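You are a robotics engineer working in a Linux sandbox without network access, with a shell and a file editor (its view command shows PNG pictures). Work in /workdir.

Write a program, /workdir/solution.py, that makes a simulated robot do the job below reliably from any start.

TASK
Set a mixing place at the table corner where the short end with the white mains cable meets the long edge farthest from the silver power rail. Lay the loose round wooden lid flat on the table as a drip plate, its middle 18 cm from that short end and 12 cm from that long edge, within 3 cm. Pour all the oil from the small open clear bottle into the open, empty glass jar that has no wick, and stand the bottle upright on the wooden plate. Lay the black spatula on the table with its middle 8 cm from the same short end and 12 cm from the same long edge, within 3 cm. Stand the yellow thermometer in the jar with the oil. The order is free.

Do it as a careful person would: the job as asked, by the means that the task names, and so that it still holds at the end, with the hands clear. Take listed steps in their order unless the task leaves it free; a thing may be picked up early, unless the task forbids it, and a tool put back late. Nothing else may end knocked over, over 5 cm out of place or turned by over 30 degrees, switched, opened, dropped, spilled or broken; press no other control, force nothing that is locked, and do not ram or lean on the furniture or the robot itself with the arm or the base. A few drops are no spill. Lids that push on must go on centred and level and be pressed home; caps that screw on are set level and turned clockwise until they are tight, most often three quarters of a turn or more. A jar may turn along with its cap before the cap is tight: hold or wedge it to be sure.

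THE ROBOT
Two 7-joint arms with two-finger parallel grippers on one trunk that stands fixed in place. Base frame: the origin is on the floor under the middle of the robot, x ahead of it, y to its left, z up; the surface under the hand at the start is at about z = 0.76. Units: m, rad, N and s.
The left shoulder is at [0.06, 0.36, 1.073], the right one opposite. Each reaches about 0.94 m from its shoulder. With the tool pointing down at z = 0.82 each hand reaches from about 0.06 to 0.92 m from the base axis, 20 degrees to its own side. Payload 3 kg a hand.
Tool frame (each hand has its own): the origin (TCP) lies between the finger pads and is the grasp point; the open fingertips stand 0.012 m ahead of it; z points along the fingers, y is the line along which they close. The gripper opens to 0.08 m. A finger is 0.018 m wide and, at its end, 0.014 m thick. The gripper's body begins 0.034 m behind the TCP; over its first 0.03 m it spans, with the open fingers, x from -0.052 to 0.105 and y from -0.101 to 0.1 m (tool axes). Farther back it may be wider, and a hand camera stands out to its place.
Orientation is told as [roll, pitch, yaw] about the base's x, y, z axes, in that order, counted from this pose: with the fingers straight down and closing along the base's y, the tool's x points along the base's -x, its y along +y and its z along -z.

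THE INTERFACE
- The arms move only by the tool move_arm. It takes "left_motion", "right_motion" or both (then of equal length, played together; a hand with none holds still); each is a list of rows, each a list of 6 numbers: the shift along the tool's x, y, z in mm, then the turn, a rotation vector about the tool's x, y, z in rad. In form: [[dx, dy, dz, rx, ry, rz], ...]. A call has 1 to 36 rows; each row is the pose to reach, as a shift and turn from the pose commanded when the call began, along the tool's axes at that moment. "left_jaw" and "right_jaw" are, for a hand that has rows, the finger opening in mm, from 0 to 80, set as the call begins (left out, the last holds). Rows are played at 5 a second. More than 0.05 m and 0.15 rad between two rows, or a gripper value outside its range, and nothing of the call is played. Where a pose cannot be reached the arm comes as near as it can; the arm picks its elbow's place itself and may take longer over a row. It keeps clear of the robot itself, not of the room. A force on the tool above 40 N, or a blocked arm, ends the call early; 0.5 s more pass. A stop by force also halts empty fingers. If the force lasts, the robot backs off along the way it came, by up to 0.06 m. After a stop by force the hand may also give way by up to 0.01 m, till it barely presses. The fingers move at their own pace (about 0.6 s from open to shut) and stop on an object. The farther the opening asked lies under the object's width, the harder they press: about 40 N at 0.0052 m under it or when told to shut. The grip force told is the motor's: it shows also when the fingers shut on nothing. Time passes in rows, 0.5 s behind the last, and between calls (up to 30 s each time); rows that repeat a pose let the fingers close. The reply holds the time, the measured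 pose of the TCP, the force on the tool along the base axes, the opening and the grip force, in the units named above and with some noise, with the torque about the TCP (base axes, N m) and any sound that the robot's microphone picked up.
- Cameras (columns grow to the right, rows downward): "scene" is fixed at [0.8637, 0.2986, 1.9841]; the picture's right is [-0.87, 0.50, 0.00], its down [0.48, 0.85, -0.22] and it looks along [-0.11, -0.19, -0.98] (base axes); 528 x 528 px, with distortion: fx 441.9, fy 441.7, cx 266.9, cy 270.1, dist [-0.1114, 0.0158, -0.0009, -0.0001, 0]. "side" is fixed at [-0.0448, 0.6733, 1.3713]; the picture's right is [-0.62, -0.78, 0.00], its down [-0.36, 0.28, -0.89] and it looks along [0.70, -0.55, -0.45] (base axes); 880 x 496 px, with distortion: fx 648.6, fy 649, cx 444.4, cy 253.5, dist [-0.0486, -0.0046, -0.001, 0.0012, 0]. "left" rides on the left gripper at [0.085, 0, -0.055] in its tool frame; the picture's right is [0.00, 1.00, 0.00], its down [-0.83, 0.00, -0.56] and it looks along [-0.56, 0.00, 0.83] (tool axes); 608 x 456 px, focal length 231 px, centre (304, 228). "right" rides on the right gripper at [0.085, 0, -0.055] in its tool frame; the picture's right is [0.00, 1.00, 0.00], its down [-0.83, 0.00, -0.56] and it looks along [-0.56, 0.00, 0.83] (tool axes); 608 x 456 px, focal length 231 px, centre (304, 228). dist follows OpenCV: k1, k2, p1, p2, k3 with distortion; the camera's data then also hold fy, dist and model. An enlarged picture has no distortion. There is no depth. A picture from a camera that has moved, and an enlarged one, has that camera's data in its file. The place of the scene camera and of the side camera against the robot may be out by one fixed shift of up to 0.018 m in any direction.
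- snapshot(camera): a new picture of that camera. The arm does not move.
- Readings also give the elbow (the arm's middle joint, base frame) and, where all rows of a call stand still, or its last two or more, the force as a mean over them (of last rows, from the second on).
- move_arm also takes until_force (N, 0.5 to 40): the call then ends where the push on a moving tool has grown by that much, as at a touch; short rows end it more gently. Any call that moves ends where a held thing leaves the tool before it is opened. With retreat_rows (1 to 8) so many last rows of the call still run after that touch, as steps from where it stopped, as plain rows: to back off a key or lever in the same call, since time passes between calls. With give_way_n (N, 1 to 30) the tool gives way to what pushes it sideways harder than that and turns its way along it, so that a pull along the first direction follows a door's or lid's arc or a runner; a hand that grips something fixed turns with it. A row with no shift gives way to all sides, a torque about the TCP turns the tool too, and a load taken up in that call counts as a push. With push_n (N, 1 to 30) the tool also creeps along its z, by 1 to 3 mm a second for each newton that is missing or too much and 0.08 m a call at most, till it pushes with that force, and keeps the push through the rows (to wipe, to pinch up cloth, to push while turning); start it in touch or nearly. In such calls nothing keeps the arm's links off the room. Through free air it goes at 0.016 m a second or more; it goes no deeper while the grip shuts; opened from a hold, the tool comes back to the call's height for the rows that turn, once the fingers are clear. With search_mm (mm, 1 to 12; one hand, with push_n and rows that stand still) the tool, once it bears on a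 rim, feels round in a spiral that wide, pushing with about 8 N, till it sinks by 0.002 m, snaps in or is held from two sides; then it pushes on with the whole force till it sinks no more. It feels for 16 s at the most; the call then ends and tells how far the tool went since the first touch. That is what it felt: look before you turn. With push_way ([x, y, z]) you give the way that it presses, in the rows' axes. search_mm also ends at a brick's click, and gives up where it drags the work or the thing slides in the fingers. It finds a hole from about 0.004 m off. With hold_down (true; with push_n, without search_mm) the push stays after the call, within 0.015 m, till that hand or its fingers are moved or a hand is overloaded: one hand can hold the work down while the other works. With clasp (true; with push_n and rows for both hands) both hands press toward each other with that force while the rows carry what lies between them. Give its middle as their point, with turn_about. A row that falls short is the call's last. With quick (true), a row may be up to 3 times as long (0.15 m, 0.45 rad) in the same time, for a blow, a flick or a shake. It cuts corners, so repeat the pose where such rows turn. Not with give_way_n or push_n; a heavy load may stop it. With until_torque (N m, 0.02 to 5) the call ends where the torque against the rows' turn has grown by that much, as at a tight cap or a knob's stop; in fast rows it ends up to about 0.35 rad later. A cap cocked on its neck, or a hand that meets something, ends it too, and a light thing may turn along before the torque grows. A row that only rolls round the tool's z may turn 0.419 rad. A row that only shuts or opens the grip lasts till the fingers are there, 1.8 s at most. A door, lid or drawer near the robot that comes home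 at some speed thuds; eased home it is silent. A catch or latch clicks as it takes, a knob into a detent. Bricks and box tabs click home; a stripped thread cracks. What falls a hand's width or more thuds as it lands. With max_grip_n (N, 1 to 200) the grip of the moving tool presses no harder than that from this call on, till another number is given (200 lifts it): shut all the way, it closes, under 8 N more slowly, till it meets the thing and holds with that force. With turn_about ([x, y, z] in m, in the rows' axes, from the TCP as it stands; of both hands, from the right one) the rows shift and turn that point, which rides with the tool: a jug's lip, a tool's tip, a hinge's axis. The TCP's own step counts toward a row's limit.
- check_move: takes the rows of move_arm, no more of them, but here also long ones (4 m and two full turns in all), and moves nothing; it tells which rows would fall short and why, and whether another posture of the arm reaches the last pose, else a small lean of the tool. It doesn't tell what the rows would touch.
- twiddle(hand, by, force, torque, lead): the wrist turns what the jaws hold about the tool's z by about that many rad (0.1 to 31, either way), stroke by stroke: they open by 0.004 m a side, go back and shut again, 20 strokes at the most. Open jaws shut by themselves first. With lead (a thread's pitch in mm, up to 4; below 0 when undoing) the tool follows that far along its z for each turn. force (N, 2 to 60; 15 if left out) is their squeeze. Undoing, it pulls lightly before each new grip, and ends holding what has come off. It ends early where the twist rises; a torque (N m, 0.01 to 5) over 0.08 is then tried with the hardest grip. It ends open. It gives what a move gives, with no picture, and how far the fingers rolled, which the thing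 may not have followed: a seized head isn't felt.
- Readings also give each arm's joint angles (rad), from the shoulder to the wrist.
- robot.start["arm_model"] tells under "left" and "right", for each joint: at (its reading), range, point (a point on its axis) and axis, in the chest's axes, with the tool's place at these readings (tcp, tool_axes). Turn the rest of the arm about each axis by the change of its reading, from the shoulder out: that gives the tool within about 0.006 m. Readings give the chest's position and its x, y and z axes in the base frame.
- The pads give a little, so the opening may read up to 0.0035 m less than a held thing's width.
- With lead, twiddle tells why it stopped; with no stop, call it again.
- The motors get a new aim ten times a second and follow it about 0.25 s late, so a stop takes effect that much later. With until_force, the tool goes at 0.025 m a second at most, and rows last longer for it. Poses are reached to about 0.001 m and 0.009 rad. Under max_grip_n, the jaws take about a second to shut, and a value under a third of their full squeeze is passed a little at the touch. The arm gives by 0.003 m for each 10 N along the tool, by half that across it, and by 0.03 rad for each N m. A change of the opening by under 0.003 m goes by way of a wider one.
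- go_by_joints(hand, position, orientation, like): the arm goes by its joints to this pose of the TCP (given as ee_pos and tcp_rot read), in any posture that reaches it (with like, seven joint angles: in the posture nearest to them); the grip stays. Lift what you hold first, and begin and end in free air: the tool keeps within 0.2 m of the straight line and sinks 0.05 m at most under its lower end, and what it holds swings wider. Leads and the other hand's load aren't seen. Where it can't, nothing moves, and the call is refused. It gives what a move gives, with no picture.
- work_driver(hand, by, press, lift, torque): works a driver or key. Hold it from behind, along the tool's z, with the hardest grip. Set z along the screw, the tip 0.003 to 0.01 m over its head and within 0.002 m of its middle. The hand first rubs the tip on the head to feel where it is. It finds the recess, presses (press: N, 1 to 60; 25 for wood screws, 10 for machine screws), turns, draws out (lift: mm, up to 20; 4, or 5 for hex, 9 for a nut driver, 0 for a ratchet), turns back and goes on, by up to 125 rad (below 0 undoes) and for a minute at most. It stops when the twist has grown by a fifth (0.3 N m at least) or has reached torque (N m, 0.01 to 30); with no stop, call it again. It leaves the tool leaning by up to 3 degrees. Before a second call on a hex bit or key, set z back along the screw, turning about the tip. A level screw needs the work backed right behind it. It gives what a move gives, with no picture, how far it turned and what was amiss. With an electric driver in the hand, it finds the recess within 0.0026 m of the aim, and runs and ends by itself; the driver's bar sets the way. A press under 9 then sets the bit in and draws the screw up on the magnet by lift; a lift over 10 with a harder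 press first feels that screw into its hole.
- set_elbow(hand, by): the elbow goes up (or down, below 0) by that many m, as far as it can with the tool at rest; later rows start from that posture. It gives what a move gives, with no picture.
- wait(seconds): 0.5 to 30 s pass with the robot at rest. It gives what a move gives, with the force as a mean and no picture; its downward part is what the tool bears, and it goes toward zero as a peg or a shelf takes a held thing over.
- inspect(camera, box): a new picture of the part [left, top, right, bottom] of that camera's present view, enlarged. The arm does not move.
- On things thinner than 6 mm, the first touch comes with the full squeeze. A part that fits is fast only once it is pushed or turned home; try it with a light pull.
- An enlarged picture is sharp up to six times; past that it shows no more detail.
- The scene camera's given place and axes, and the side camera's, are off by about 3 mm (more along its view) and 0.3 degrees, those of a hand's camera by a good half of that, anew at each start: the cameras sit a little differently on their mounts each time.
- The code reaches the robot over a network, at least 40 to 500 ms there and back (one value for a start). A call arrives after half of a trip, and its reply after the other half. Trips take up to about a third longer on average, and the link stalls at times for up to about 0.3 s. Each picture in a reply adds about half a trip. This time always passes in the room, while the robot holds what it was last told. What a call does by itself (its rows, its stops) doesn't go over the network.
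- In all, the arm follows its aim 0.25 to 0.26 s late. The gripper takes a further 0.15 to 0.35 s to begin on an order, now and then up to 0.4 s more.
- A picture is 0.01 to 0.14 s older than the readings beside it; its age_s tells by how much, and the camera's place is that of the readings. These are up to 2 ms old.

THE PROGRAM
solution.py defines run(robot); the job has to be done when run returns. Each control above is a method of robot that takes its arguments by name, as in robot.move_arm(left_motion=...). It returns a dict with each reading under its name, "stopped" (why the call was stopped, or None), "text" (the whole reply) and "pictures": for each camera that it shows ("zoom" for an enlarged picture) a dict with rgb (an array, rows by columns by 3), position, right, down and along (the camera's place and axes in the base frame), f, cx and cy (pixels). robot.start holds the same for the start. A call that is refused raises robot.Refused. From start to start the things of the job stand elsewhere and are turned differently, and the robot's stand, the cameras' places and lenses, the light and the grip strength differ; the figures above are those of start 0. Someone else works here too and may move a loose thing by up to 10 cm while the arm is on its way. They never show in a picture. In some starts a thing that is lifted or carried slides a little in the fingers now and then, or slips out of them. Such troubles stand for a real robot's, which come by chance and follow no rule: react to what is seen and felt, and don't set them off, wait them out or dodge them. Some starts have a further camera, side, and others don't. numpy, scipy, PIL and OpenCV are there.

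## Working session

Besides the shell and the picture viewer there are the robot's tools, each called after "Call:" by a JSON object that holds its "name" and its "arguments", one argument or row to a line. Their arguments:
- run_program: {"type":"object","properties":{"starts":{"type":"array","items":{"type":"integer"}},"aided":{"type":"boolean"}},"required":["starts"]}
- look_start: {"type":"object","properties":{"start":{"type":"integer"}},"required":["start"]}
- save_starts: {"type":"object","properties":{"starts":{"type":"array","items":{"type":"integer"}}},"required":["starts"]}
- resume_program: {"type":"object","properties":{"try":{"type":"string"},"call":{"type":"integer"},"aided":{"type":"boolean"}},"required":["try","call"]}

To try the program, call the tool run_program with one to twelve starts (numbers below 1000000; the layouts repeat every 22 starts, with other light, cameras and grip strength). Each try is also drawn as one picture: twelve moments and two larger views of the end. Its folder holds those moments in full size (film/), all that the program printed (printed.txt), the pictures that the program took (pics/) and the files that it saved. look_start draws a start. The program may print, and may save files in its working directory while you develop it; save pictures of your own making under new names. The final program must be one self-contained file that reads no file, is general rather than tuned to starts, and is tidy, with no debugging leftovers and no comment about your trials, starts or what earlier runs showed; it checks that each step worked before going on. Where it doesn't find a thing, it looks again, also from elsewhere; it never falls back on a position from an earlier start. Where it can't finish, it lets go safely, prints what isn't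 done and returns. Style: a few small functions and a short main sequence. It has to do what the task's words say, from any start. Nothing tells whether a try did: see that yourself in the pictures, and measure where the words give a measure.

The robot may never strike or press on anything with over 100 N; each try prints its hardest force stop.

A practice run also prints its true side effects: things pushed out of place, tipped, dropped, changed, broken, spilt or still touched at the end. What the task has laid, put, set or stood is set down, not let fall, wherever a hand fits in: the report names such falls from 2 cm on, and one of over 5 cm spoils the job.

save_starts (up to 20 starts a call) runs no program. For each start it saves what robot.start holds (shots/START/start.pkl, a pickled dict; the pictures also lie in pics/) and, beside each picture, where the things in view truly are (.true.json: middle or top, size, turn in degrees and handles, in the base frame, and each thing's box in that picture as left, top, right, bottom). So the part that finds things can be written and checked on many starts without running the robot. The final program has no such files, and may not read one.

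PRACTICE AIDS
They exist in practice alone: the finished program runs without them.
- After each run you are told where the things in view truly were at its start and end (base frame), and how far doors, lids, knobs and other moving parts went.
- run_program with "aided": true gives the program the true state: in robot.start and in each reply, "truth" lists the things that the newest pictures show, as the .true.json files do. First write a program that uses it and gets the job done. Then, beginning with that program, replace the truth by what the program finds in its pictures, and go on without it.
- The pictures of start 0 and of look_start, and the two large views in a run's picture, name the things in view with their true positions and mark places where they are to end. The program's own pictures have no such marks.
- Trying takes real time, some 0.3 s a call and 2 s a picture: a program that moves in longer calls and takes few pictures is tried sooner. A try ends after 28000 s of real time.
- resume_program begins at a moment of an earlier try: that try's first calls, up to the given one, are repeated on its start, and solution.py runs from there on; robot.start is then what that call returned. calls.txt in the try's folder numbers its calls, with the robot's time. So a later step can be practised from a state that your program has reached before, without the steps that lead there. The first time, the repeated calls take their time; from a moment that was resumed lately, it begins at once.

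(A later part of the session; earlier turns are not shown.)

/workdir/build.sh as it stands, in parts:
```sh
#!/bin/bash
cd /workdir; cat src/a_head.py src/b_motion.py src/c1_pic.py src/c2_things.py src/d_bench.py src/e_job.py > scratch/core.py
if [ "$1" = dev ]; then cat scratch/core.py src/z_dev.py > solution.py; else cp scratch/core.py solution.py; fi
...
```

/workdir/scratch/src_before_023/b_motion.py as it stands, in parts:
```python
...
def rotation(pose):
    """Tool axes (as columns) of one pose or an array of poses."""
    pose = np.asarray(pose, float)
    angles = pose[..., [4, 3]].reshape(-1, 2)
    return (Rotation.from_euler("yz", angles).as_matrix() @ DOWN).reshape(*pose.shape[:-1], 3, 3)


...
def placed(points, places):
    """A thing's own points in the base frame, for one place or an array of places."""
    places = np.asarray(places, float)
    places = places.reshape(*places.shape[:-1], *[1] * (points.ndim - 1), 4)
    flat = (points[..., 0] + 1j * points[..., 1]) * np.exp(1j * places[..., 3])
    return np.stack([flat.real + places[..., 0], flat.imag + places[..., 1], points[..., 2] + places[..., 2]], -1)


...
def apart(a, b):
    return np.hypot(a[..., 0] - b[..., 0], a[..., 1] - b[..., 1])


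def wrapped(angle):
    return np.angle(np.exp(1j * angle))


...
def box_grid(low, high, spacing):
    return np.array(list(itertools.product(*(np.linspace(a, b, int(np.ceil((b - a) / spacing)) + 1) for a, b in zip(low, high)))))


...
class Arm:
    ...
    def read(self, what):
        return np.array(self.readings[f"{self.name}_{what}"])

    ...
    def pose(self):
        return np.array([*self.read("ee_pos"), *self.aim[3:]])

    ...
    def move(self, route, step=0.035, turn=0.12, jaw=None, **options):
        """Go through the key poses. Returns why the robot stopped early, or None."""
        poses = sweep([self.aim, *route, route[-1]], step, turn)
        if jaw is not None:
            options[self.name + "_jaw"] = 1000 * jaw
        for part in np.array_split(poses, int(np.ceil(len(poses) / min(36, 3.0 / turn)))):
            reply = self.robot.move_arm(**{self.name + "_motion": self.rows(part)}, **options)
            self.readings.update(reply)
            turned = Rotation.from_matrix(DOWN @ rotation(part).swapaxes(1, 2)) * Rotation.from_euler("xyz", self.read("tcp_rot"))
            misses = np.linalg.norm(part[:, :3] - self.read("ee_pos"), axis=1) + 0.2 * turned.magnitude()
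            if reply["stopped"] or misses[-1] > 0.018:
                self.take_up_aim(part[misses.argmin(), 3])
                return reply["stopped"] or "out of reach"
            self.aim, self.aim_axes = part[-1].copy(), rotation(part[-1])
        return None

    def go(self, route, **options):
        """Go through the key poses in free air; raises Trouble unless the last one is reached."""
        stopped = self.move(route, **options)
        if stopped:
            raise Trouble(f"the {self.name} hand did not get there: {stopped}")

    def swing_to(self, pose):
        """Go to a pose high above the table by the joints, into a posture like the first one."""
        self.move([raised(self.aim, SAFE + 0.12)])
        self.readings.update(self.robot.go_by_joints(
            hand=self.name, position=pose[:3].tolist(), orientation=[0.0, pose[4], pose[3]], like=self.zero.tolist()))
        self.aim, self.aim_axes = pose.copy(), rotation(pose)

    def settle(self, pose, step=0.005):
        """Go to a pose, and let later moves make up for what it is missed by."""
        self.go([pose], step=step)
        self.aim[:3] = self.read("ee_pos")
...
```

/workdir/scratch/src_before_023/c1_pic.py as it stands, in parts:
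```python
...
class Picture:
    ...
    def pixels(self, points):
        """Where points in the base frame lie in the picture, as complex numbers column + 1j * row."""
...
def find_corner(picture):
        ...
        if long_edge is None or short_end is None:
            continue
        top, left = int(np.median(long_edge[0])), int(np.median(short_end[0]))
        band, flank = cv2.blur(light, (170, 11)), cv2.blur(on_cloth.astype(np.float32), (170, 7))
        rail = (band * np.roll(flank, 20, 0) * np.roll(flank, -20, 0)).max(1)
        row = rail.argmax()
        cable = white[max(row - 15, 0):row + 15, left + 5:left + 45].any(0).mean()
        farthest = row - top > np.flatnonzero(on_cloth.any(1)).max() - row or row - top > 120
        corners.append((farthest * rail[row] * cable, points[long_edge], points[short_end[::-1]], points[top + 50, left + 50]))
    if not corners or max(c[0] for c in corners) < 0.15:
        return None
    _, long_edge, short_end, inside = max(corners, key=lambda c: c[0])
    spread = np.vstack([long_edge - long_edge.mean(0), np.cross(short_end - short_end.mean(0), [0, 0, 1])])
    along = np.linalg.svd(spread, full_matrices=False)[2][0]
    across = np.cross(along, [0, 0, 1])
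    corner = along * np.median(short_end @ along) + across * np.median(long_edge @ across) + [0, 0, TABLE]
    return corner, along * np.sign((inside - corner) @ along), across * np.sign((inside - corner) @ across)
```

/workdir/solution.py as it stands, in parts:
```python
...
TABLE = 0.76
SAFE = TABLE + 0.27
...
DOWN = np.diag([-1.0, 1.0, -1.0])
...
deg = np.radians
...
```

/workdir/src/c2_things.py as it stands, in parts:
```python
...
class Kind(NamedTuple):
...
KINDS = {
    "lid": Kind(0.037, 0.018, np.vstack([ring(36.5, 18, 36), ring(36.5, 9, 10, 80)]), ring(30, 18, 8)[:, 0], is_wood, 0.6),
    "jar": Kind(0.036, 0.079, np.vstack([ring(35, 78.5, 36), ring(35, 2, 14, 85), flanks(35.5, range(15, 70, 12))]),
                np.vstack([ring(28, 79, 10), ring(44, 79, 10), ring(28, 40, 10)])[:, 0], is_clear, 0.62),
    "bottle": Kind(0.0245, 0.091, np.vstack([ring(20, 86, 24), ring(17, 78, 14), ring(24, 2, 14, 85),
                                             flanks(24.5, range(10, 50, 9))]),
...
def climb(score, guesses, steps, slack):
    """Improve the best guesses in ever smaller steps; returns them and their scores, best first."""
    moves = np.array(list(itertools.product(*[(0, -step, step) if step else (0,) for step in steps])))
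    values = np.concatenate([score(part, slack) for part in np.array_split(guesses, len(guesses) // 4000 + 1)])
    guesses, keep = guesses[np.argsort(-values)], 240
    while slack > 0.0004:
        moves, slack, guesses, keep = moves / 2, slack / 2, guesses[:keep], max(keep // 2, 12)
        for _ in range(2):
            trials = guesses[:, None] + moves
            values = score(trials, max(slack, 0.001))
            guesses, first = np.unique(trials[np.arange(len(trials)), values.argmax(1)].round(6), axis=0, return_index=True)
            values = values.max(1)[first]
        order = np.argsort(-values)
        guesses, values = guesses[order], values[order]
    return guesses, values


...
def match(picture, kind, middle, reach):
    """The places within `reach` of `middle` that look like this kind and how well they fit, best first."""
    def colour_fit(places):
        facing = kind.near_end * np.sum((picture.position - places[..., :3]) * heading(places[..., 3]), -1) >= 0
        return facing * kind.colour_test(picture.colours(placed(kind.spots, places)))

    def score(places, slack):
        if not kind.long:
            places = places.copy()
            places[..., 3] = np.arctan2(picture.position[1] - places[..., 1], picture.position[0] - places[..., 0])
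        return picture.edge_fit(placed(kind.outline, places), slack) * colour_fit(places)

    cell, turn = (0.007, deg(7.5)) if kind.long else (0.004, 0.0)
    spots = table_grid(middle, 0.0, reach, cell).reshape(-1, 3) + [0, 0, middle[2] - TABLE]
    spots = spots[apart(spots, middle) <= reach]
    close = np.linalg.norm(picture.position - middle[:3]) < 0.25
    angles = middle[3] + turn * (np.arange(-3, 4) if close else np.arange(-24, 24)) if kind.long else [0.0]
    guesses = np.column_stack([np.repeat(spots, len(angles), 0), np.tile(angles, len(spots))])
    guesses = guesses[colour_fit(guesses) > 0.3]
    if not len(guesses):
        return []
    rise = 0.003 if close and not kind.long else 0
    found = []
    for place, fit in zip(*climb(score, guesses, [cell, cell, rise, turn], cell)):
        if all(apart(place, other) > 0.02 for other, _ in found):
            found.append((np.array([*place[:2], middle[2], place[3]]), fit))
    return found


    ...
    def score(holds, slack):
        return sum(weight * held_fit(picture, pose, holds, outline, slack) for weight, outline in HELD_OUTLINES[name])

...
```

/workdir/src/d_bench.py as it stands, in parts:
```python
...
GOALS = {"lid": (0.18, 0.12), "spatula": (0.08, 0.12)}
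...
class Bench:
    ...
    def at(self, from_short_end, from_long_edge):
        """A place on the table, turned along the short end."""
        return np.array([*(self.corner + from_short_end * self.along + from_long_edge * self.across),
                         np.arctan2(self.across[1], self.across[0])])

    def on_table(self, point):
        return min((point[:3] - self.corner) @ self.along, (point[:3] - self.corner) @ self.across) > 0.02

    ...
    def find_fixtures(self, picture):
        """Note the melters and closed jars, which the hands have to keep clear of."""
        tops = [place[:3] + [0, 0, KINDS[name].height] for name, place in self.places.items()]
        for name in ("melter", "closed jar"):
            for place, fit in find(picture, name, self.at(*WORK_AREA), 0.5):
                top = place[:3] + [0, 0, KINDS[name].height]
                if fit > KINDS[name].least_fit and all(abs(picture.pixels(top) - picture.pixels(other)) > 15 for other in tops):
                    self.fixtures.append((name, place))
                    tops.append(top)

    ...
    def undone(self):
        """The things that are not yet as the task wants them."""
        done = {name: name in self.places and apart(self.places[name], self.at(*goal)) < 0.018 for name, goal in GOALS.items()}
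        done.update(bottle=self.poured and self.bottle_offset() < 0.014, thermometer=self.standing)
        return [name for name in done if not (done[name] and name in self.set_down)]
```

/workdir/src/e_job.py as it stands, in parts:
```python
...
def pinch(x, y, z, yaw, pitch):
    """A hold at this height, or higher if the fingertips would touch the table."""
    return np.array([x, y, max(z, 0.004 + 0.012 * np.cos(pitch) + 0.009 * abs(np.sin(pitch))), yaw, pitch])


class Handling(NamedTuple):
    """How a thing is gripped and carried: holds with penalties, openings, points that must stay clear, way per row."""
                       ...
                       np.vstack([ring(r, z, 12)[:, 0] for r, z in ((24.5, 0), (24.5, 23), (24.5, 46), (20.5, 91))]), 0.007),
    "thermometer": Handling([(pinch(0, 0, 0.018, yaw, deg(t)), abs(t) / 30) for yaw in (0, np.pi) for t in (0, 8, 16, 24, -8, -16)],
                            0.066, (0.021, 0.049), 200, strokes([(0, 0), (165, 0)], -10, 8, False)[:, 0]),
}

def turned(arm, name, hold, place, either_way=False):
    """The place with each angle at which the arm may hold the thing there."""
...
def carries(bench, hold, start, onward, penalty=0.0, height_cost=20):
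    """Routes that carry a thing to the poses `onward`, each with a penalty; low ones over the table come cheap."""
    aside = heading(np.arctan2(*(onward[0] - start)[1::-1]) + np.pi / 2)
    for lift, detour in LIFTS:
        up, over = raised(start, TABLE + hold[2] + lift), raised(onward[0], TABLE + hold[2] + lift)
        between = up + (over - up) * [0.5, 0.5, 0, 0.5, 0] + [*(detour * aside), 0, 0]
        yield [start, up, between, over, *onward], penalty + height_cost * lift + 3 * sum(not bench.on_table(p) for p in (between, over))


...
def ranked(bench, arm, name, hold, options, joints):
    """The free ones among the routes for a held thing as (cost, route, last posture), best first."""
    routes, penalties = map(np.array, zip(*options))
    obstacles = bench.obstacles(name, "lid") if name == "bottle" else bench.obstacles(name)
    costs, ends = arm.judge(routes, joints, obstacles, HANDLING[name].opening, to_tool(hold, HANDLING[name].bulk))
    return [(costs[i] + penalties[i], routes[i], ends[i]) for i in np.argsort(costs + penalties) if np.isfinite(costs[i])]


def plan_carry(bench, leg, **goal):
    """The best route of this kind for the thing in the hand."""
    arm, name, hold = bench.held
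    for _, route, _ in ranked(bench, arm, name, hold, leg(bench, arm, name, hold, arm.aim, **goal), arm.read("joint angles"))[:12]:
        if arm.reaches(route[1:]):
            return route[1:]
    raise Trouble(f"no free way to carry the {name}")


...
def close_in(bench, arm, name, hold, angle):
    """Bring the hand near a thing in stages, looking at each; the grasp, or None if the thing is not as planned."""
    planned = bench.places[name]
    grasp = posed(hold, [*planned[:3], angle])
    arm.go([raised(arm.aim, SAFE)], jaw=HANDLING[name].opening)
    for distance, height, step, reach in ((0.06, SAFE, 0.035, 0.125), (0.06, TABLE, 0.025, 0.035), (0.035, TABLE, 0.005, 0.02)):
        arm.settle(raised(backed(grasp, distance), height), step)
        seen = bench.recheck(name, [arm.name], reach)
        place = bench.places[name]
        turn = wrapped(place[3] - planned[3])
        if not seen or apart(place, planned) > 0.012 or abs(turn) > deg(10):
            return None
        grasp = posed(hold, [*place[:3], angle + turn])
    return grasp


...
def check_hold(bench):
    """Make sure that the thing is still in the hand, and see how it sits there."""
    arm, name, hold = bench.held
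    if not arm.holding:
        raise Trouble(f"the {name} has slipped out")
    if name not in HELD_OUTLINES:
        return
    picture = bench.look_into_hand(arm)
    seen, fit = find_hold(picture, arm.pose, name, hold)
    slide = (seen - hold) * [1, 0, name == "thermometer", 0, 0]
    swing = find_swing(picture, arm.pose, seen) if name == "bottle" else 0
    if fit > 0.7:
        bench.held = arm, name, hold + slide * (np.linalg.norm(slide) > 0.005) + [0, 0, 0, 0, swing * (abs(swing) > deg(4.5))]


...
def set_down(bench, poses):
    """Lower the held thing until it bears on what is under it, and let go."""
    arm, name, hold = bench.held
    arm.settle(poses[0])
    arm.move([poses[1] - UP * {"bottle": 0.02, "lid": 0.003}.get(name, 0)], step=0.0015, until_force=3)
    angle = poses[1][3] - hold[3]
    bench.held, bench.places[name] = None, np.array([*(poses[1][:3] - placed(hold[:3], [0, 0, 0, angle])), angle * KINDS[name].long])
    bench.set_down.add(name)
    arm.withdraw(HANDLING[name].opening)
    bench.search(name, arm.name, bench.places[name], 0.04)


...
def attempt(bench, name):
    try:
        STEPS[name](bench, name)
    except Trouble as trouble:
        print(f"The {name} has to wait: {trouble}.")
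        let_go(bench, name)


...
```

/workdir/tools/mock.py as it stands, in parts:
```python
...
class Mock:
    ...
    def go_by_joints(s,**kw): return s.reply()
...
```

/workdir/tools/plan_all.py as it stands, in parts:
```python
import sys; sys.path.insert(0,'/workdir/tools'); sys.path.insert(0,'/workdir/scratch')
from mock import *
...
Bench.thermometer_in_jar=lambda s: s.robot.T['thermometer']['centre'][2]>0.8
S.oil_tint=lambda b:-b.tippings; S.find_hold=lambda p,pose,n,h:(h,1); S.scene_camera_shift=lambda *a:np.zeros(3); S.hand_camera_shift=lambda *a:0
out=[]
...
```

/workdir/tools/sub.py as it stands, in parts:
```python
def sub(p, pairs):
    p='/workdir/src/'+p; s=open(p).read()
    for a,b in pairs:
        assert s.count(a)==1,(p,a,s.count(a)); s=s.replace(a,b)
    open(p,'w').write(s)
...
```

```bash
cd /workdir; cat > /tmp/edit5.py <<'E'
import sys; sys.path.insert(0,'/workdir/tools')
from sub import *
sub('b_motion.py',[
('''    return np.array(list(itertools.product(*(np.linspace(a, b, int(np.ceil((b - a) / spacing)) + 1) for a, b in zip(low, high)))))
''','''    ticks = [np.linspace(a, b, int(np.ceil((b - a) / spacing)) + 1) for a, b in zip(low, high)]
    return np.array(list(itertools.product(*ticks)))
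'''),
('''            turned = Rotation.from_matrix(DOWN @ rotation(part).swapaxes(1, 2)) * Rotation.from_euler("xyz", self.read("tcp_rot"))
            misses = np.linalg.norm(part[:, :3] - self.read("ee_pos"), axis=1) + 0.2 * turned.magnitude()
''','''            measured = Rotation.from_euler("xyz", self.read("tcp_rot"))
            twists = Rotation.from_matrix(DOWN @ rotation(part).swapaxes(1, 2)) * measured
            misses = np.linalg.norm(part[:, :3] - self.read("ee_pos"), axis=1) + 0.2 * twists.magnitude()
'''),
('''        self.readings.update(self.robot.go_by_joints(
            hand=self.name, position=pose[:3].tolist(), orientation=[0.0, pose[4], pose[3]], like=self.zero.tolist()))
        self.aim, self.aim_axes = pose.copy(), rotation(pose)
''','''        try:
            self.readings.update(self.robot.go_by_joints(
                hand=self.name, position=pose[:3].tolist(), orientation=[0.0, pose[4], pose[3]], like=self.zero.tolist()))
            self.aim, self.aim_axes = pose.copy(), rotation(pose)
        except self.robot.Refused:
            self.go([pose])
'''),
])
sub('c1_pic.py',[
('''        corners.append((farthest * rail[row] * cable, points[long_edge], points[short_end[::-1]], points[top + 50, left + 50]))
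''','''        corners.append((farthest * rail[row] * cable,
                        points[long_edge], points[short_end[::-1]], points[top + 50, left + 50]))
'''),
])
sub('c2_things.py',[
('''            trials = guesses[:, None] + moves
            values = score(trials, max(slack, 0.001))
            guesses, first = np.unique(trials[np.arange(len(trials)), values.argmax(1)].round(6), axis=0, return_index=True)
''','''            near = guesses[:, None] + moves
            values = score(near, max(slack, 0.001))
            guesses, first = np.unique(near[np.arange(len(near)), values.argmax(1)].round(6), axis=0, return_index=True)
'''),
('''middle[2], place[3]]), fit))''','''middle[2], wrapped(place[3])]), fit))'''),
])
sub('d_bench.py',[
('''                if fit > KINDS[name].least_fit and all(abs(picture.pixels(top) - picture.pixels(other)) > 15 for other in tops):
''','''                distinct = all(abs(picture.pixels(top) - picture.pixels(other)) > 15 for other in tops)
                if distinct and fit > KINDS[name].least_fit:
'''),
('''        done = {name: name in self.places and apart(self.places[name], self.at(*goal)) < 0.018 for name, goal in GOALS.items()}
''','''        done = {name: name in self.places and apart(self.places[name], self.at(*goal)) < 0.018
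                for name, goal in GOALS.items()}
'''),
])
sub('e_job.py',[
('''    "thermometer": Handling([(pinch(0, 0, 0.018, yaw, deg(t)), abs(t) / 30) for yaw in (0, np.pi) for t in (0, 8, 16, 24, -8, -16)],
''','''    "thermometer": Handling([(pinch(0, 0, 0.018, yaw, deg(t)), abs(t) / 30)
                             for yaw in (0, np.pi) for t in (0, 8, 16, 24, -8, -16)],
'''),
('''        yield [start, up, between, over, *onward], penalty + height_cost * lift + 3 * sum(not bench.on_table(p) for p in (between, over))
''','''        off_table = sum(not bench.on_table(pose) for pose in (between, over))
        yield [start, up, between, over, *onward], penalty + height_cost * lift + 3 * off_table
'''),
('''    for _, route, _ in ranked(bench, arm, name, hold, leg(bench, arm, name, hold, arm.aim, **goal), arm.read("joint angles"))[:12]:
''','''    options = leg(bench, arm, name, hold, arm.aim, **goal)
    for _, route, _ in ranked(bench, arm, name, hold, options, arm.read("joint angles"))[:12]:
'''),
('''    for distance, height, step, reach in ((0.06, SAFE, 0.035, 0.125), (0.06, TABLE, 0.025, 0.035), (0.035, TABLE, 0.005, 0.02)):
''','''    stages = (0.06, SAFE, 0.035, 0.125), (0.06, TABLE, 0.025, 0.035), (0.035, TABLE, 0.005, 0.02)
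    for distance, height, step, reach in stages:
'''),
('''    if fit > 0.7:
        bench.held = arm, name, hold + slide * (np.linalg.norm(slide) > 0.005) + [0, 0, 0, 0, swing * (abs(swing) > deg(4.5))]
''','''    change = slide * (np.linalg.norm(slide) > 0.005) + [0, 0, 0, 0, swing * (abs(swing) > deg(4.5))]
    if fit > 0.7:
        bench.held = arm, name, hold + change
'''),
('''    bench.held, bench.places[name] = None, np.array([*(poses[1][:3] - placed(hold[:3], [0, 0, 0, angle])), angle * KINDS[name].long])
''','''    foot = poses[1][:3] - placed(hold[:3], [0, 0, 0, angle])
    bench.held, bench.places[name] = None, np.array([*foot, wrapped(angle) * KINDS[name].long])
'''),
('''    except Trouble as trouble:
        print(f"The {name} has''','''    except (Trouble, bench.robot.Refused) as trouble:
        print(f"The {name} has'''),
])
E
python3 /tmp/edit5.py; ./build.sh; awk 'length>125{print FNR": "length}' solution.py; cd scratch; OMP_NUM_THREADS=1 timeout 500 python3 ../tools/plan_all.py 0 3 2>&1 | tail -5; cd ..; cp solution.py scratch/solution_v1.py; tail -5 solution.py
```

```text
1183 solution.py
    fits = held_fit(picture, pose, holds, ring(21.5, 3, 36), 0.001)
  File "/workdir/scratch/core.py", line 649, in held_fit
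    return picture.edge_fit(from_tool(pose, in_tool).reshape(*holds.shape[:-1], -1, 2, 3), slack)
           ^^^^^^^^^^^^^^^^
AttributeError: 'NoneType' object has no attribute 'edge_fit'
            bench.survey()
    except (Trouble, robot.Refused) as trouble:
        print(f"Stopped: {trouble}.")
    undone = bench.undone()
    print(f"Not done: {', '.join(undone)}." if undone else "The mixing place is set.")
```

```bash
cd /workdir; sed -i 's/^S.oil_tint=/S.find_swing=lambda *a:0; S.oil_tint=/' tools/plan_all.py; cd scratch; OMP_NUM_THREADS=1 timeout 500 python3 ../tools/plan_all.py 0 3 2>&1 | tail -5 | cut -c1-300; cd ..; cmp solution.py scratch/solution_v1.py
```

```text
0 21s | lid r y64 p0 rest1.2^0.04 | spa l y-45 p0 rest2.8^0.06 | bot l y-192 p62 pour5.1^0.04 rest0.8^0.04 | the l y-45 p8 stand2.1^0.06 ;  
3 23s | lid r y76 p0 rest1.9^0.04 | bot l y-76 p62 pour3.8^0.04 rest0.9^0.04 | spa l y-45 p0 rest8.1^0.14 | the l y-45 p0 stand2.7^0.04 The spatula has to wait: no free way to grasp the spatula.; ;  
```

Call:
{"name": "run_program", "arguments": {
  "starts": [100,101,102,103,104,105,106,107,108,109],
  "aided": false
}}

```text
start 100: the program ran to its end; ended at 302 s after 147 calls; force stops 0; side effects: none; picture: runs/024_start100/film.png
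truly, at the start (base frame, m): wooden lid middle [0.608, -0.198, 0.771], turned -135.0 degrees; class table top [1.132, 0.381, 0.76], turned -135.0 degrees; oil bottle middle [0.711, -0.031, 0.805], turned -43.0 degrees; candle jar middle [0.501, 0.088, 0.8], turned 116.0 degrees; spatula middle [0.593, 0.117, 0.765], turned -45.0 degrees; thermometer middle [0.666, 0.225, 0.775], turned -135.0 degrees; jar top [0.501, 0.088, 0.77], turned 116.0 degrees; bottle stand middle [1.177, 0.217, 0.78], turned -41.0 degrees; melter lid middle [0.804, -0.1, 0.938], turned -127.0 degrees; melter handle middle [0.813, -0.031, 0.875], turned to 0.0 degrees (shut 0.0, open 132.0); laminated menu middle [0.651, -0.229, 0.761], turned -43.0 degrees; laminated guide middle [0.654, -0.231, 0.762], turned -44.0 degrees; work mat middle [0.663, -0.23, 0.76], turned -43.0 degrees; care card middle [0.646, -0.283, 0.762], turned -43.0 degrees
truly, at the end (base frame, m): wooden lid middle [0.405, -0.039, 0.768], turned -138.0 degrees; class table top [1.132, 0.381, 0.76], turned -135.0 degrees; oil bottle middle [0.405, -0.037, 0.822], turned 2.0 degrees; candle jar middle [0.501, 0.088, 0.8], turned 116.0 degrees; spatula middle [0.334, -0.105, 0.764], turned -48.0 degrees; thermometer middle [0.485, 0.074, 0.844], turned 134.0 degrees; jar top [0.501, 0.088, 0.77], turned 116.0 degrees; bottle stand middle [1.177, 0.217, 0.78], turned -41.0 degrees; wick tube middle [0.461, -0.279, 0.766], turned -132.0 degrees
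truly, parts that move: melter handle turns from 0 (shut) to 132 (open) degrees: 0 at the start, 0 to 0 on the way, 0 at the end; melter heat switch turns from 0 (shut) to 14 (open) degrees: -0 at the start, -0 to -0 on the way, -0 at the end; power button slides from 0 (shut) to 1 (open) mm: -0 at the start, -0 to -0 on the way, -0 at the end; unit button slides from 0 (shut) to 1 (open) mm: -0 at the start, -0 to -0 on the way, -0 at the end; melter handle turns from 0 (shut) to 132 (open) degrees: 0 at the start, 0 to 0 on the way, 0 at the end; melter handle turns from 0 (shut) to 132 (open) degrees: 0 at the start, 0 to 0 on the way, 0 at the end; melter handle turns from 0 (shut) to 132 (open) degrees: 0 at the start, 0 to 0 on the way, 0 at the end
The mixing place is set.

start 101: the program ran to its end; ended at 272 s after 138 calls; force stops 0; side effects: none; picture: runs/024_start101/film.png
truly, at the start (base frame, m): wooden lid middle [0.608, -0.198, 0.771], turned -135.0 degrees; class table top [1.132, 0.381, 0.76], turned -135.0 degrees; oil bottle middle [0.711, -0.031, 0.805], turned -43.0 degrees; candle jar middle [0.573, 0.044, 0.8], turned -125.0 degrees; spatula middle [0.602, 0.131, 0.765], turned -45.0 degrees; thermometer middle [0.666, 0.225, 0.775], turned -135.0 degrees; jar top [0.573, 0.044, 0.77], turned -125.0 degrees; bottle stand middle [1.165, 0.262, 0.78], turned -44.0 degrees; probe cap middle [0.614, 0.277, 0.766], turned -135.0 degrees; wick sticker middle [0.609, -0.014, 0.762], turned -121.0 degrees; sticker backing middle [0.609, -0.013, 0.761], turned -121.0 degrees; melter lid middle [0.889, 0.115, 0.938], turned 124.0 degrees
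truly, at the end (base frame, m): wooden lid middle [0.407, -0.036, 0.768], turned -138.0 degrees; class table top [1.132, 0.381, 0.76], turned -135.0 degrees; oil bottle middle [0.406, -0.039, 0.822], turned 12.0 degrees; candle jar middle [0.573, 0.044, 0.8], turned -125.0 degrees; spatula middle [0.336, -0.104, 0.764], turned 133.0 degrees; thermometer middle [0.556, 0.031, 0.843], turned 138.0 degrees; jar top [0.573, 0.044, 0.77], turned -125.0 degrees; bottle stand middle [1.165, 0.262, 0.78], turned -44.0 degrees; wick tube middle [0.461, -0.279, 0.766], turned -132.0 degrees
truly, parts that move: melter handle turns from 0 (shut) to 132 (open) degrees: 0 at the start, 0 to 0 on the way, 0 at the end; melter heat switch turns from 0 (shut) to 14 (open) degrees: -0 at the start, -0 to -0 on the way, -0 at the end; power button slides from 0 (shut) to 1 (open) mm: -0 at the start, -0 to -0 on the way, -0 at the end; unit button slides from 0 (shut) to 1 (open) mm: -0 at the start, -0 to -0 on the way, -0 at the end; melter handle turns from 0 (shut) to 132 (open) degrees: 0 at the start, 0 to 0 on the way, 0 at the end; melter handle turns from 0 (shut) to 132 (open) degrees: 0 at the start, 0 to 0 on the way, 0 at the end; melter handle turns from 0 (shut) to 132 (open) degrees: 0 at the start, 0 to 0 on the way, 0 at the end
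The mixing place is set.

start 102: the program ran to its end; ended at 282 s after 146 calls; force stops 0; side effects: none; picture: runs/024_start102/film.png
truly, at the start (base frame, m): wooden lid middle [0.608, -0.198, 0.771], turned -135.0 degrees; class table top [1.132, 0.381, 0.76], turned -135.0 degrees; oil bottle middle [0.711, -0.031, 0.805], turned -43.0 degrees; candle jar middle [0.468, 0.11, 0.8], turned -82.0 degrees; spatula middle [0.568, 0.149, 0.765], turned -45.0 degrees; thermometer middle [0.666, 0.225, 0.775], turned -135.0 degrees; jar top [0.468, 0.11, 0.77], turned -82.0 degrees; bottle stand middle [1.234, 0.156, 0.78], turned -135.0 degrees; probe cap middle [0.614, 0.277, 0.766], turned -135.0 degrees; wick tube middle [0.461, -0.279, 0.766], turned -132.0 degrees; laminated guide middle [0.73, 0.261, 0.761], turned -134.0 degrees; laminated menu middle [0.733, 0.26, 0.762], turned -134.0 degrees; melter lid middle [0.804, -0.1, 0.938], turned -127.0 degrees; care card middle [0.646, -0.283, 0.762], turned -43.0 degrees; work mat middle [0.742, 0.247, 0.76], turned -135.0 degrees; laminated menu middle [0.651, -0.229, 0.761], turned -43.0 degrees
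truly, at the end (base frame, m): wooden lid middle [0.408, -0.037, 0.768], turned -138.0 degrees; class table top [1.132, 0.381, 0.76], turned -135.0 degrees; oil bottle middle [0.409, -0.037, 0.822], turned -1.0 degrees; candle jar middle [0.468, 0.11, 0.8], turned -82.0 degrees; spatula middle [0.337, -0.106, 0.764], turned -47.0 degrees; thermometer middle [0.448, 0.105, 0.843], turned 100.0 degrees; jar top [0.468, 0.11, 0.77], turned -82.0 degrees; bottle stand middle [1.234, 0.156, 0.78], turned -135.0 degrees; wick tube middle [0.461, -0.279, 0.766], turned -132.0 degrees; power button middle [0.418, 0.11, 0.896], slid to -0.0 (shut 0.0, open 0.001)
truly, parts that move: melter heat switch turns from 0 (shut) to 14 (open) degrees: -0 at the start, -0 to -0 on the way, -0 at the end; melter handle turns from 0 (shut) to 132 (open) degrees: 0 at the start, 0 to 0 on the way, 0 at the end; power button slides from 0 (shut) to 1 (open) mm: -0 at the start, -0 to -0 on the way, -0 at the end; unit button slides from 0 (shut) to 1 (open) mm: -0 at the start, -0 to -0 on the way, -0 at the end; melter handle turns from 0 (shut) to 132 (open) degrees: 0 at the start, 0 to 0 on the way, 0 at the end; melter handle turns from 0 (shut) to 132 (open) degrees: 0 at the start, 0 to 0 on the way, 0 at the end; melter handle turns from 0 (shut) to 132 (open) degrees: 0 at the start, 0 to 0 on the way, 0 at the end
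The mixing place is set.

start 103: the program ran to its end; ended at 290 s after 145 calls; force stops 0; side effects: none; picture: runs/024_start103/film.png
truly, at the start (base frame, m): wooden lid middle [0.608, -0.198, 0.771], turned -135.0 degrees; class table top [1.132, 0.381, 0.76], turned -135.0 degrees; oil bottle middle [0.711, -0.031, 0.805], turned -43.0 degrees; candle jar middle [0.467, 0.103, 0.8], turned -180.0 degrees; spatula middle [0.587, 0.154, 0.765], turned -45.0 degrees; thermometer middle [0.666, 0.225, 0.775], turned -135.0 degrees; jar top [0.467, 0.103, 0.77], turned -180.0 degrees; bottle stand middle [1.131, 0.197, 0.78], turned 131.0 degrees; probe cap middle [0.614, 0.277, 0.766], turned -135.0 degrees; melter lid middle [0.889, 0.115, 0.938], turned 124.0 degrees; melter lid middle [0.804, -0.1, 0.938], turned -127.0 degrees; laminated guide middle [0.73, 0.261, 0.761], turned -134.0 degrees; laminated menu middle [0.733, 0.26, 0.762], turned -134.0 degrees; work mat middle [0.742, 0.247, 0.76], turned -135.0 degrees; wick tube middle [0.461, -0.279, 0.766], turned -132.0 degrees; screw lid middle [0.809, 0.038, 0.84], turned -152.0 degrees
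truly, at the end (base frame, m): wooden lid middle [0.404, -0.035, 0.768], turned -142.0 degrees; class table top [1.132, 0.381, 0.76], turned -135.0 degrees; oil bottle middle [0.405, -0.033, 0.822], turned 1.0 degrees; candle jar middle [0.467, 0.103, 0.8], turned -180.0 degrees; spatula middle [0.333, -0.101, 0.764], turned -49.0 degrees; thermometer middle [0.457, 0.084, 0.843], turned 147.0 degrees; jar top [0.467, 0.103, 0.77], turned -180.0 degrees; bottle stand middle [1.131, 0.197, 0.78], turned 131.0 degrees; wick tube middle [0.461, -0.279, 0.766], turned -132.0 degrees
truly, parts that move: melter handle turns from 0 (shut) to 132 (open) degrees: 0 at the start, 0 to 0 on the way, 0 at the end; melter heat switch turns from 0 (shut) to 14 (open) degrees: -0 at the start, -0 to -0 on the way, -0 at the end; power button slides from 0 (shut) to 1 (open) mm: -0 at the start, -0 to -0 on the way, -0 at the end; unit button slides from 0 (shut) to 1 (open) mm: -0 at the start, -0 to -0 on the way, -0 at the end; melter handle turns from 0 (shut) to 132 (open) degrees: 0 at the start, 0 to 0 on the way, 0 at the end; melter handle turns from 0 (shut) to 132 (open) degrees: 0 at the start, 0 to 0 on the way, 0 at the end; melter handle turns from 0 (shut) to 132 (open) degrees: 0 at the start, 0 to 0 on the way, 0 at the end
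The mixing place is set.

start 104: the program ran to its end; ended at 366 s after 165 calls; force stops 0; side effects: none; picture: runs/024_start104/film.png
truly, at the start (base frame, m): wooden lid middle [0.643, -0.163, 0.771], turned -135.0 degrees; class table top [1.167, 0.417, 0.76], turned -135.0 degrees; oil bottle middle [0.746, 0.004, 0.805], turned -43.0 degrees; candle jar middle [0.518, 0.146, 0.8], turned 67.0 degrees; spatula middle [0.628, 0.178, 0.765], turned -45.0 degrees; thermometer middle [0.701, 0.26, 0.775], turned -135.0 degrees; jar top [0.518, 0.146, 0.77], turned 67.0 degrees; bottle stand middle [1.302, 0.249, 0.78], turned -45.0 degrees; probe cap middle [0.649, 0.312, 0.766], turned -135.0 degrees; melter lid middle [0.839, -0.065, 0.938], turned -127.0 degrees; laminated guide middle [0.765, 0.297, 0.761], turned -134.0 degrees; laminated menu middle [0.768, 0.295, 0.762], turned -134.0 degrees; work mat middle [0.778, 0.283, 0.76], turned -135.0 degrees; melter lid middle [0.925, 0.15, 0.938], turned 124.0 degrees; screw lid middle [0.844, 0.073, 0.84], turned -152.0 degrees; wick tube middle [0.757, 0.095, 0.767], turned -42.0 degrees
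truly, at the end (base frame, m): wooden lid middle [0.434, -0.002, 0.768], turned -142.0 degrees; class table top [1.167, 0.417, 0.76], turned -135.0 degrees; oil bottle middle [0.432, -0.005, 0.822], turned 16.0 degrees; candle jar middle [0.52, 0.149, 0.8], turned 67.0 degrees; spatula middle [0.363, -0.072, 0.764], turned -48.0 degrees; thermometer middle [0.505, 0.134, 0.843], turned 140.0 degrees; jar top [0.52, 0.149, 0.77], turned 67.0 degrees; bottle stand middle [1.302, 0.249, 0.78], turned -45.0 degrees; wick tube middle [0.496, -0.243, 0.766], turned -132.0 degrees
truly, parts that move: melter handle turns from 0 (shut) to 132 (open) degrees: 0 at the start, 0 to 0 on the way, 0 at the end; melter heat switch turns from 0 (shut) to 14 (open) degrees: -0 at the start, -0 to -0 on the way, -0 at the end; power button slides from 0 (shut) to 1 (open) mm: -0 at the start, -0 to -0 on the way, -0 at the end; unit button slides from 0 (shut) to 1 (open) mm: -0 at the start, -0 to -0 on the way, -0 at the end; melter handle turns from 0 (shut) to 132 (open) degrees: 0 at the start, 0 to 0 on the way, 0 at the end; melter handle turns from 0 (shut) to 132 (open) degrees: 0 at the start, 0 to 0 on the way, 0 at the end; melter handle turns from 0 (shut) to 132 (open) degrees: 0 at the start, 0 to 0 on the way, 0 at the end
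The lid has to wait: the right hand did not get there: stopped in row 7 (right hand): the held thing left the tool; the commanded pose is now the measured one.
The mixing place is set.

start 105: the program ran to its end; ended at 276 s after 141 calls; force stops 0; side effects: none; picture: runs/024_start105/film.png
truly, at the start (base frame, m): wooden lid middle [0.679, -0.127, 0.771], turned -135.0 degrees; class table top [1.202, 0.452, 0.76], turned -135.0 degrees; oil bottle middle [0.606, 0.072, 0.805], turned 176.0 degrees; candle jar middle [0.531, 0.216, 0.8], turned 47.0 degrees; spatula middle [0.672, 0.201, 0.765], turned -45.0 degrees; thermometer middle [0.737, 0.296, 0.775], turned -135.0 degrees; jar top [0.531, 0.216, 0.77], turned 47.0 degrees; bottle stand middle [1.282, 0.293, 0.78], turned -40.0 degrees; melter lid middle [0.875, -0.029, 0.938], turned -127.0 degrees; probe cap middle [0.685, 0.348, 0.766], turned -135.0 degrees; wick tube middle [0.531, -0.208, 0.766], turned -132.0 degrees; laminated menu middle [0.721, -0.158, 0.761], turned -43.0 degrees; care card middle [0.717, -0.212, 0.762], turned -43.0 degrees; laminated guide middle [0.725, -0.16, 0.762], turned -44.0 degrees; work mat middle [0.733, -0.159, 0.76], turned -43.0 degrees; laminated guide middle [0.8, 0.332, 0.761], turned -134.0 degrees
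truly, at the end (base frame, m): wooden lid middle [0.476, 0.036, 0.768], turned -144.0 degrees; class table top [1.202, 0.452, 0.76], turned -135.0 degrees; oil bottle middle [0.473, 0.033, 0.822], turned 168.0 degrees; candle jar middle [0.531, 0.216, 0.8], turned 47.0 degrees; spatula middle [0.402, -0.036, 0.764], turned -47.0 degrees; thermometer middle [0.524, 0.197, 0.843], turned 166.0 degrees; jar top [0.531, 0.216, 0.77], turned 47.0 degrees; bottle stand middle [1.282, 0.293, 0.78], turned -40.0 degrees; probe cap middle [0.535, 0.237, 0.781], turned 166.0 degrees
truly, parts that move: melter heat switch turns from 0 (shut) to 14 (open) degrees: -0 at the start, -0 to -0 on the way, -0 at the end; melter handle turns from 0 (shut) to 132 (open) degrees: 0 at the start, 0 to 0 on the way, 0 at the end; power button slides from 0 (shut) to 1 (open) mm: -0 at the start, -0 to -0 on the way, -0 at the end; unit button slides from 0 (shut) to 1 (open) mm: -0 at the start, -0 to -0 on the way, -0 at the end; melter handle turns from 0 (shut) to 132 (open) degrees: 0 at the start, 0 to 0 on the way, 0 at the end; melter handle turns from 0 (shut) to 132 (open) degrees: 0 at the start, 0 to 0 on the way, 0 at the end
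The mixing place is set.

start 106: the program ran to its end; ended at 270 s after 141 calls; force stops 0; side effects: none; picture: runs/024_start106/film.png
truly, at the start (base frame, m): wooden lid middle [0.643, -0.163, 0.771], turned -135.0 degrees; class table top [1.167, 0.417, 0.76], turned -135.0 degrees; oil bottle middle [0.746, 0.004, 0.805], turned -43.0 degrees; candle jar middle [0.501, 0.107, 0.8], turned 74.0 degrees; spatula middle [0.605, 0.188, 0.765], turned -45.0 degrees; thermometer middle [0.702, 0.26, 0.775], turned -135.0 degrees; jar top [0.501, 0.107, 0.77], turned 74.0 degrees; bottle stand middle [1.269, 0.191, 0.78], turned -135.0 degrees; wick tube middle [0.496, -0.244, 0.766], turned -132.0 degrees; care card middle [0.681, -0.248, 0.762], turned -43.0 degrees; laminated menu middle [0.686, -0.194, 0.761], turned -43.0 degrees; laminated guide middle [0.689, -0.195, 0.762], turned -44.0 degrees; melter lid middle [0.839, -0.065, 0.938], turned -127.0 degrees; work mat middle [0.698, -0.194, 0.76], turned -43.0 degrees; wick holder middle [0.7, -0.027, 0.762], turned -48.0 degrees; probe cap middle [0.649, 0.312, 0.766], turned -135.0 degrees
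truly, at the end (base frame, m): wooden lid middle [0.437, -0.002, 0.768], turned -140.0 degrees; class table top [1.167, 0.417, 0.76], turned -135.0 degrees; oil bottle middle [0.435, -0.003, 0.822], turned 31.0 degrees; candle jar middle [0.501, 0.108, 0.8], turned 74.0 degrees; spatula middle [0.367, -0.076, 0.764], turned -46.0 degrees; thermometer middle [0.496, 0.088, 0.843], turned 165.0 degrees; jar top [0.501, 0.108, 0.77], turned 74.0 degrees; bottle stand middle [1.269, 0.191, 0.78], turned -135.0 degrees; wick tube middle [0.496, -0.244, 0.766], turned -132.0 degrees
truly, parts that move: melter heat switch turns from 0 (shut) to 14 (open) degrees: -0 at the start, -0 to -0 on the way, -0 at the end; melter handle turns from 0 (shut) to 132 (open) degrees: 0 at the start, 0 to 0 on the way, 0 at the end; power button slides from 0 (shut) to 1 (open) mm: -0 at the start, -0 to -0 on the way, -0 at the end; unit button slides from 0 (shut) to 1 (open) mm: -0 at the start, -0 to -0 on the way, -0 at the end; melter handle turns from 0 (shut) to 132 (open) degrees: 0 at the start, 0 to 0 on the way, 0 at the end; melter handle turns from 0 (shut) to 132 (open) degrees: 0 at the start, 0 to 0 on the way, 0 at the end; melter handle turns from 0 (shut) to 132 (open) degrees: 0 at the start, 0 to 0 on the way, 0 at the end
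The mixing place is set.

start 107: the program ran to its end; ended at 310 s after 163 calls; force stops 0; side effects: none; picture: runs/024_start107/film.png
truly, at the start (base frame, m): wooden lid middle [0.82, -0.11, 0.771], turned -90.0 degrees; class table top [0.781, 0.67, 0.76], turned -90.0 degrees; oil bottle middle [0.775, 0.08, 0.805], turned 2.0 degrees; candle jar middle [0.508, 0.006, 0.8], turned -157.0 degrees; spatula middle [0.573, 0.129, 0.765], turned 0.0 degrees; thermometer middle [0.562, 0.23, 0.775], turned -90.0 degrees; jar top [0.508, 0.006, 0.77], turned -157.0 degrees; bottle stand middle [0.909, 0.622, 0.78], turned -2.0 degrees; melter lid middle [0.798, 0.31, 0.938], turned 169.0 degrees; probe cap middle [0.488, 0.23, 0.766], turned -90.0 degrees; screw lid middle [0.795, 0.198, 0.84], turned -107.0 degrees
truly, at the end (base frame, m): wooden lid middle [0.561, -0.143, 0.768], turned -55.0 degrees; class table top [0.781, 0.67, 0.76], turned -90.0 degrees; oil bottle middle [0.563, -0.143, 0.822], turned 38.0 degrees; candle jar middle [0.508, 0.006, 0.8], turned -157.0 degrees; spatula middle [0.57, -0.24, 0.764], turned -3.0 degrees; thermometer middle [0.495, -0.01, 0.843], turned 145.0 degrees; jar top [0.508, 0.006, 0.77], turned -157.0 degrees; bottle stand middle [0.909, 0.622, 0.78], turned -2.0 degrees; laminated guide middle [0.581, 0.3, 0.761], turned -89.0 degrees; laminated menu middle [0.585, 0.302, 0.762], turned -89.0 degrees; work mat middle [0.6, 0.3, 0.76], turned -90.0 degrees
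truly, parts that move: melter heat switch turns from 0 (shut) to 14 (open) degrees: -0 at the start, -0 to -0 on the way, -0 at the end; melter handle turns from 0 (shut) to 132 (open) degrees: 0 at the start, 0 to 0 on the way, 0 at the end; power button slides from 0 (shut) to 1 (open) mm: -0 at the start, -0 to -0 on the way, -0 at the end; unit button slides from 0 (shut) to 1 (open) mm: -0 at the start, -0 to -0 on the way, -0 at the end; melter handle turns from 0 (shut) to 132 (open) degrees: 0 at the start, 0 to 0 on the way, 0 at the end; melter handle turns from 0 (shut) to 132 (open) degrees: 0 at the start, 0 to 0 on the way, 0 at the end; melter handle turns from 0 (shut) to 132 (open) degrees: 0 at the start, 0 to 0 on the way, 0 at the end
The mixing place is set.

start 108: the program ran to its end; ended at 263 s after 141 calls; force stops 0; side effects: none; picture: runs/024_start108/film.png
truly, at the start (base frame, m): wooden lid middle [0.679, -0.127, 0.771], turned -135.0 degrees; class table top [1.202, 0.452, 0.76], turned -135.0 degrees; oil bottle middle [0.556, 0.06, 0.805], turned -33.0 degrees; candle jar middle [0.511, 0.146, 0.8], turned 107.0 degrees; spatula middle [0.672, 0.201, 0.765], turned -45.0 degrees; thermometer middle [0.737, 0.296, 0.775], turned -135.0 degrees; jar top [0.511, 0.146, 0.77], turned 107.0 degrees; bottle stand middle [1.304, 0.227, 0.78], turned -135.0 degrees; wick tube middle [0.531, -0.208, 0.766], turned -132.0 degrees; care card middle [0.717, -0.212, 0.762], turned -43.0 degrees; laminated menu middle [0.721, -0.158, 0.761], turned -43.0 degrees; laminated guide middle [0.725, -0.16, 0.762], turned -44.0 degrees; work mat middle [0.733, -0.159, 0.76], turned -43.0 degrees; probe cap middle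 [0.685, 0.348, 0.766], turned -135.0 degrees; melter lid middle [0.875, -0.029, 0.938], turned -127.0 degrees
truly, at the end (base frame, m): wooden lid middle [0.472, 0.033, 0.768], turned -142.0 degrees; class table top [1.202, 0.452, 0.76], turned -135.0 degrees; oil bottle middle [0.471, 0.032, 0.822], turned -41.0 degrees; candle jar middle [0.511, 0.146, 0.8], turned 107.0 degrees; spatula middle [0.404, -0.043, 0.764], turned -47.0 degrees; thermometer middle [0.506, 0.126, 0.843], turned 169.0 degrees; jar top [0.511, 0.146, 0.77], turned 107.0 degrees; bottle stand middle [1.304, 0.227, 0.78], turned -135.0 degrees
truly, parts that move: melter heat switch turns from 0 (shut) to 14 (open) degrees: -0 at the start, -0 to -0 on the way, -0 at the end; melter handle turns from 0 (shut) to 132 (open) degrees: 0 at the start, 0 to 0 on the way, 0 at the end; power button slides from 0 (shut) to 1 (open) mm: -0 at the start, -0 to -0 on the way, -0 at the end; unit button slides from 0 (shut) to 1 (open) mm: -0 at the start, -0 to -0 on the way, -0 at the end; melter handle turns from 0 (shut) to 132 (open) degrees: 0 at the start, 0 to 0 on the way, 0 at the end; melter handle turns from 0 (shut) to 132 (open) degrees: 0 at the start, 0 to 0 on the way, 0 at the end
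The mixing place is set.

start 109: the program ran to its end; ended at 295 s after 140 calls; force stops 0; side effects: none; picture: runs/024_start109/film.png
truly, at the start (base frame, m): wooden lid middle [0.643, -0.163, 0.771], turned -135.0 degrees; class table top [1.167, 0.417, 0.76], turned -135.0 degrees; oil bottle middle [0.746, 0.004, 0.805], turned -43.0 degrees; candle jar middle [0.503, 0.156, 0.8], turned -23.0 degrees; spatula middle [0.606, 0.187, 0.765], turned -45.0 degrees; thermometer middle [0.701, 0.26, 0.775], turned -135.0 degrees; jar top [0.503, 0.156, 0.77], turned -23.0 degrees; bottle stand middle [1.269, 0.192, 0.78], turned -135.0 degrees; melter lid middle [0.839, -0.065, 0.938], turned -127.0 degrees; care card middle [0.681, -0.248, 0.762], turned -43.0 degrees; laminated guide middle [0.689, -0.195, 0.762], turned -44.0 degrees; laminated menu middle [0.686, -0.194, 0.761], turned -43.0 degrees; work mat middle [0.698, -0.194, 0.76], turned -43.0 degrees; wick tube middle [0.496, -0.243, 0.766], turned -132.0 degrees; melter handle middle [0.848, 0.005, 0.875], turned to 0.0 degrees (shut 0.0, open 132.0); melter heat switch middle [0.812, -0.101, 0.784], turned to -0.0 degrees (shut 0.0, open 14.0)
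truly, at the end (base frame, m): wooden lid middle [0.437, 0.003, 0.768], turned -140.0 degrees; class table top [1.167, 0.417, 0.76], turned -135.0 degrees; oil bottle middle [0.432, -0.005, 0.822], turned 16.0 degrees; candle jar middle [0.505, 0.157, 0.8], turned -22.0 degrees; spatula middle [0.364, -0.067, 0.764], turned -49.0 degrees; thermometer middle [0.493, 0.139, 0.845], turned 140.0 degrees; jar top [0.505, 0.157, 0.77], turned -22.0 degrees; bottle stand middle [1.269, 0.192, 0.78], turned -135.0 degrees; wick tube middle [0.496, -0.243, 0.766], turned -132.0 degrees
truly, parts that move: melter handle turns from 0 (shut) to 132 (open) degrees: 0 at the start, 0 to 0 on the way, 0 at the end; melter heat switch turns from 0 (shut) to 14 (open) degrees: -0 at the start, -0 to -0 on the way, -0 at the end; power button slides from 0 (shut) to 1 (open) mm: -0 at the start, -0 to -0 on the way, -0 at the end; unit button slides from 0 (shut) to 1 (open) mm: -0 at the start, -0 to -0 on the way, -0 at the end; melter handle turns from 0 (shut) to 132 (open) degrees: 0 at the start, 0 to 0 on the way, 0 at the end; melter handle turns from 0 (shut) to 132 (open) degrees: 0 at the start, 0 to 0 on the way, 0 at the end; melter handle turns from 0 (shut) to 132 (open) degrees: 0 at the start, 0 to 0 on the way, 0 at the end
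The mixing place is set.
```

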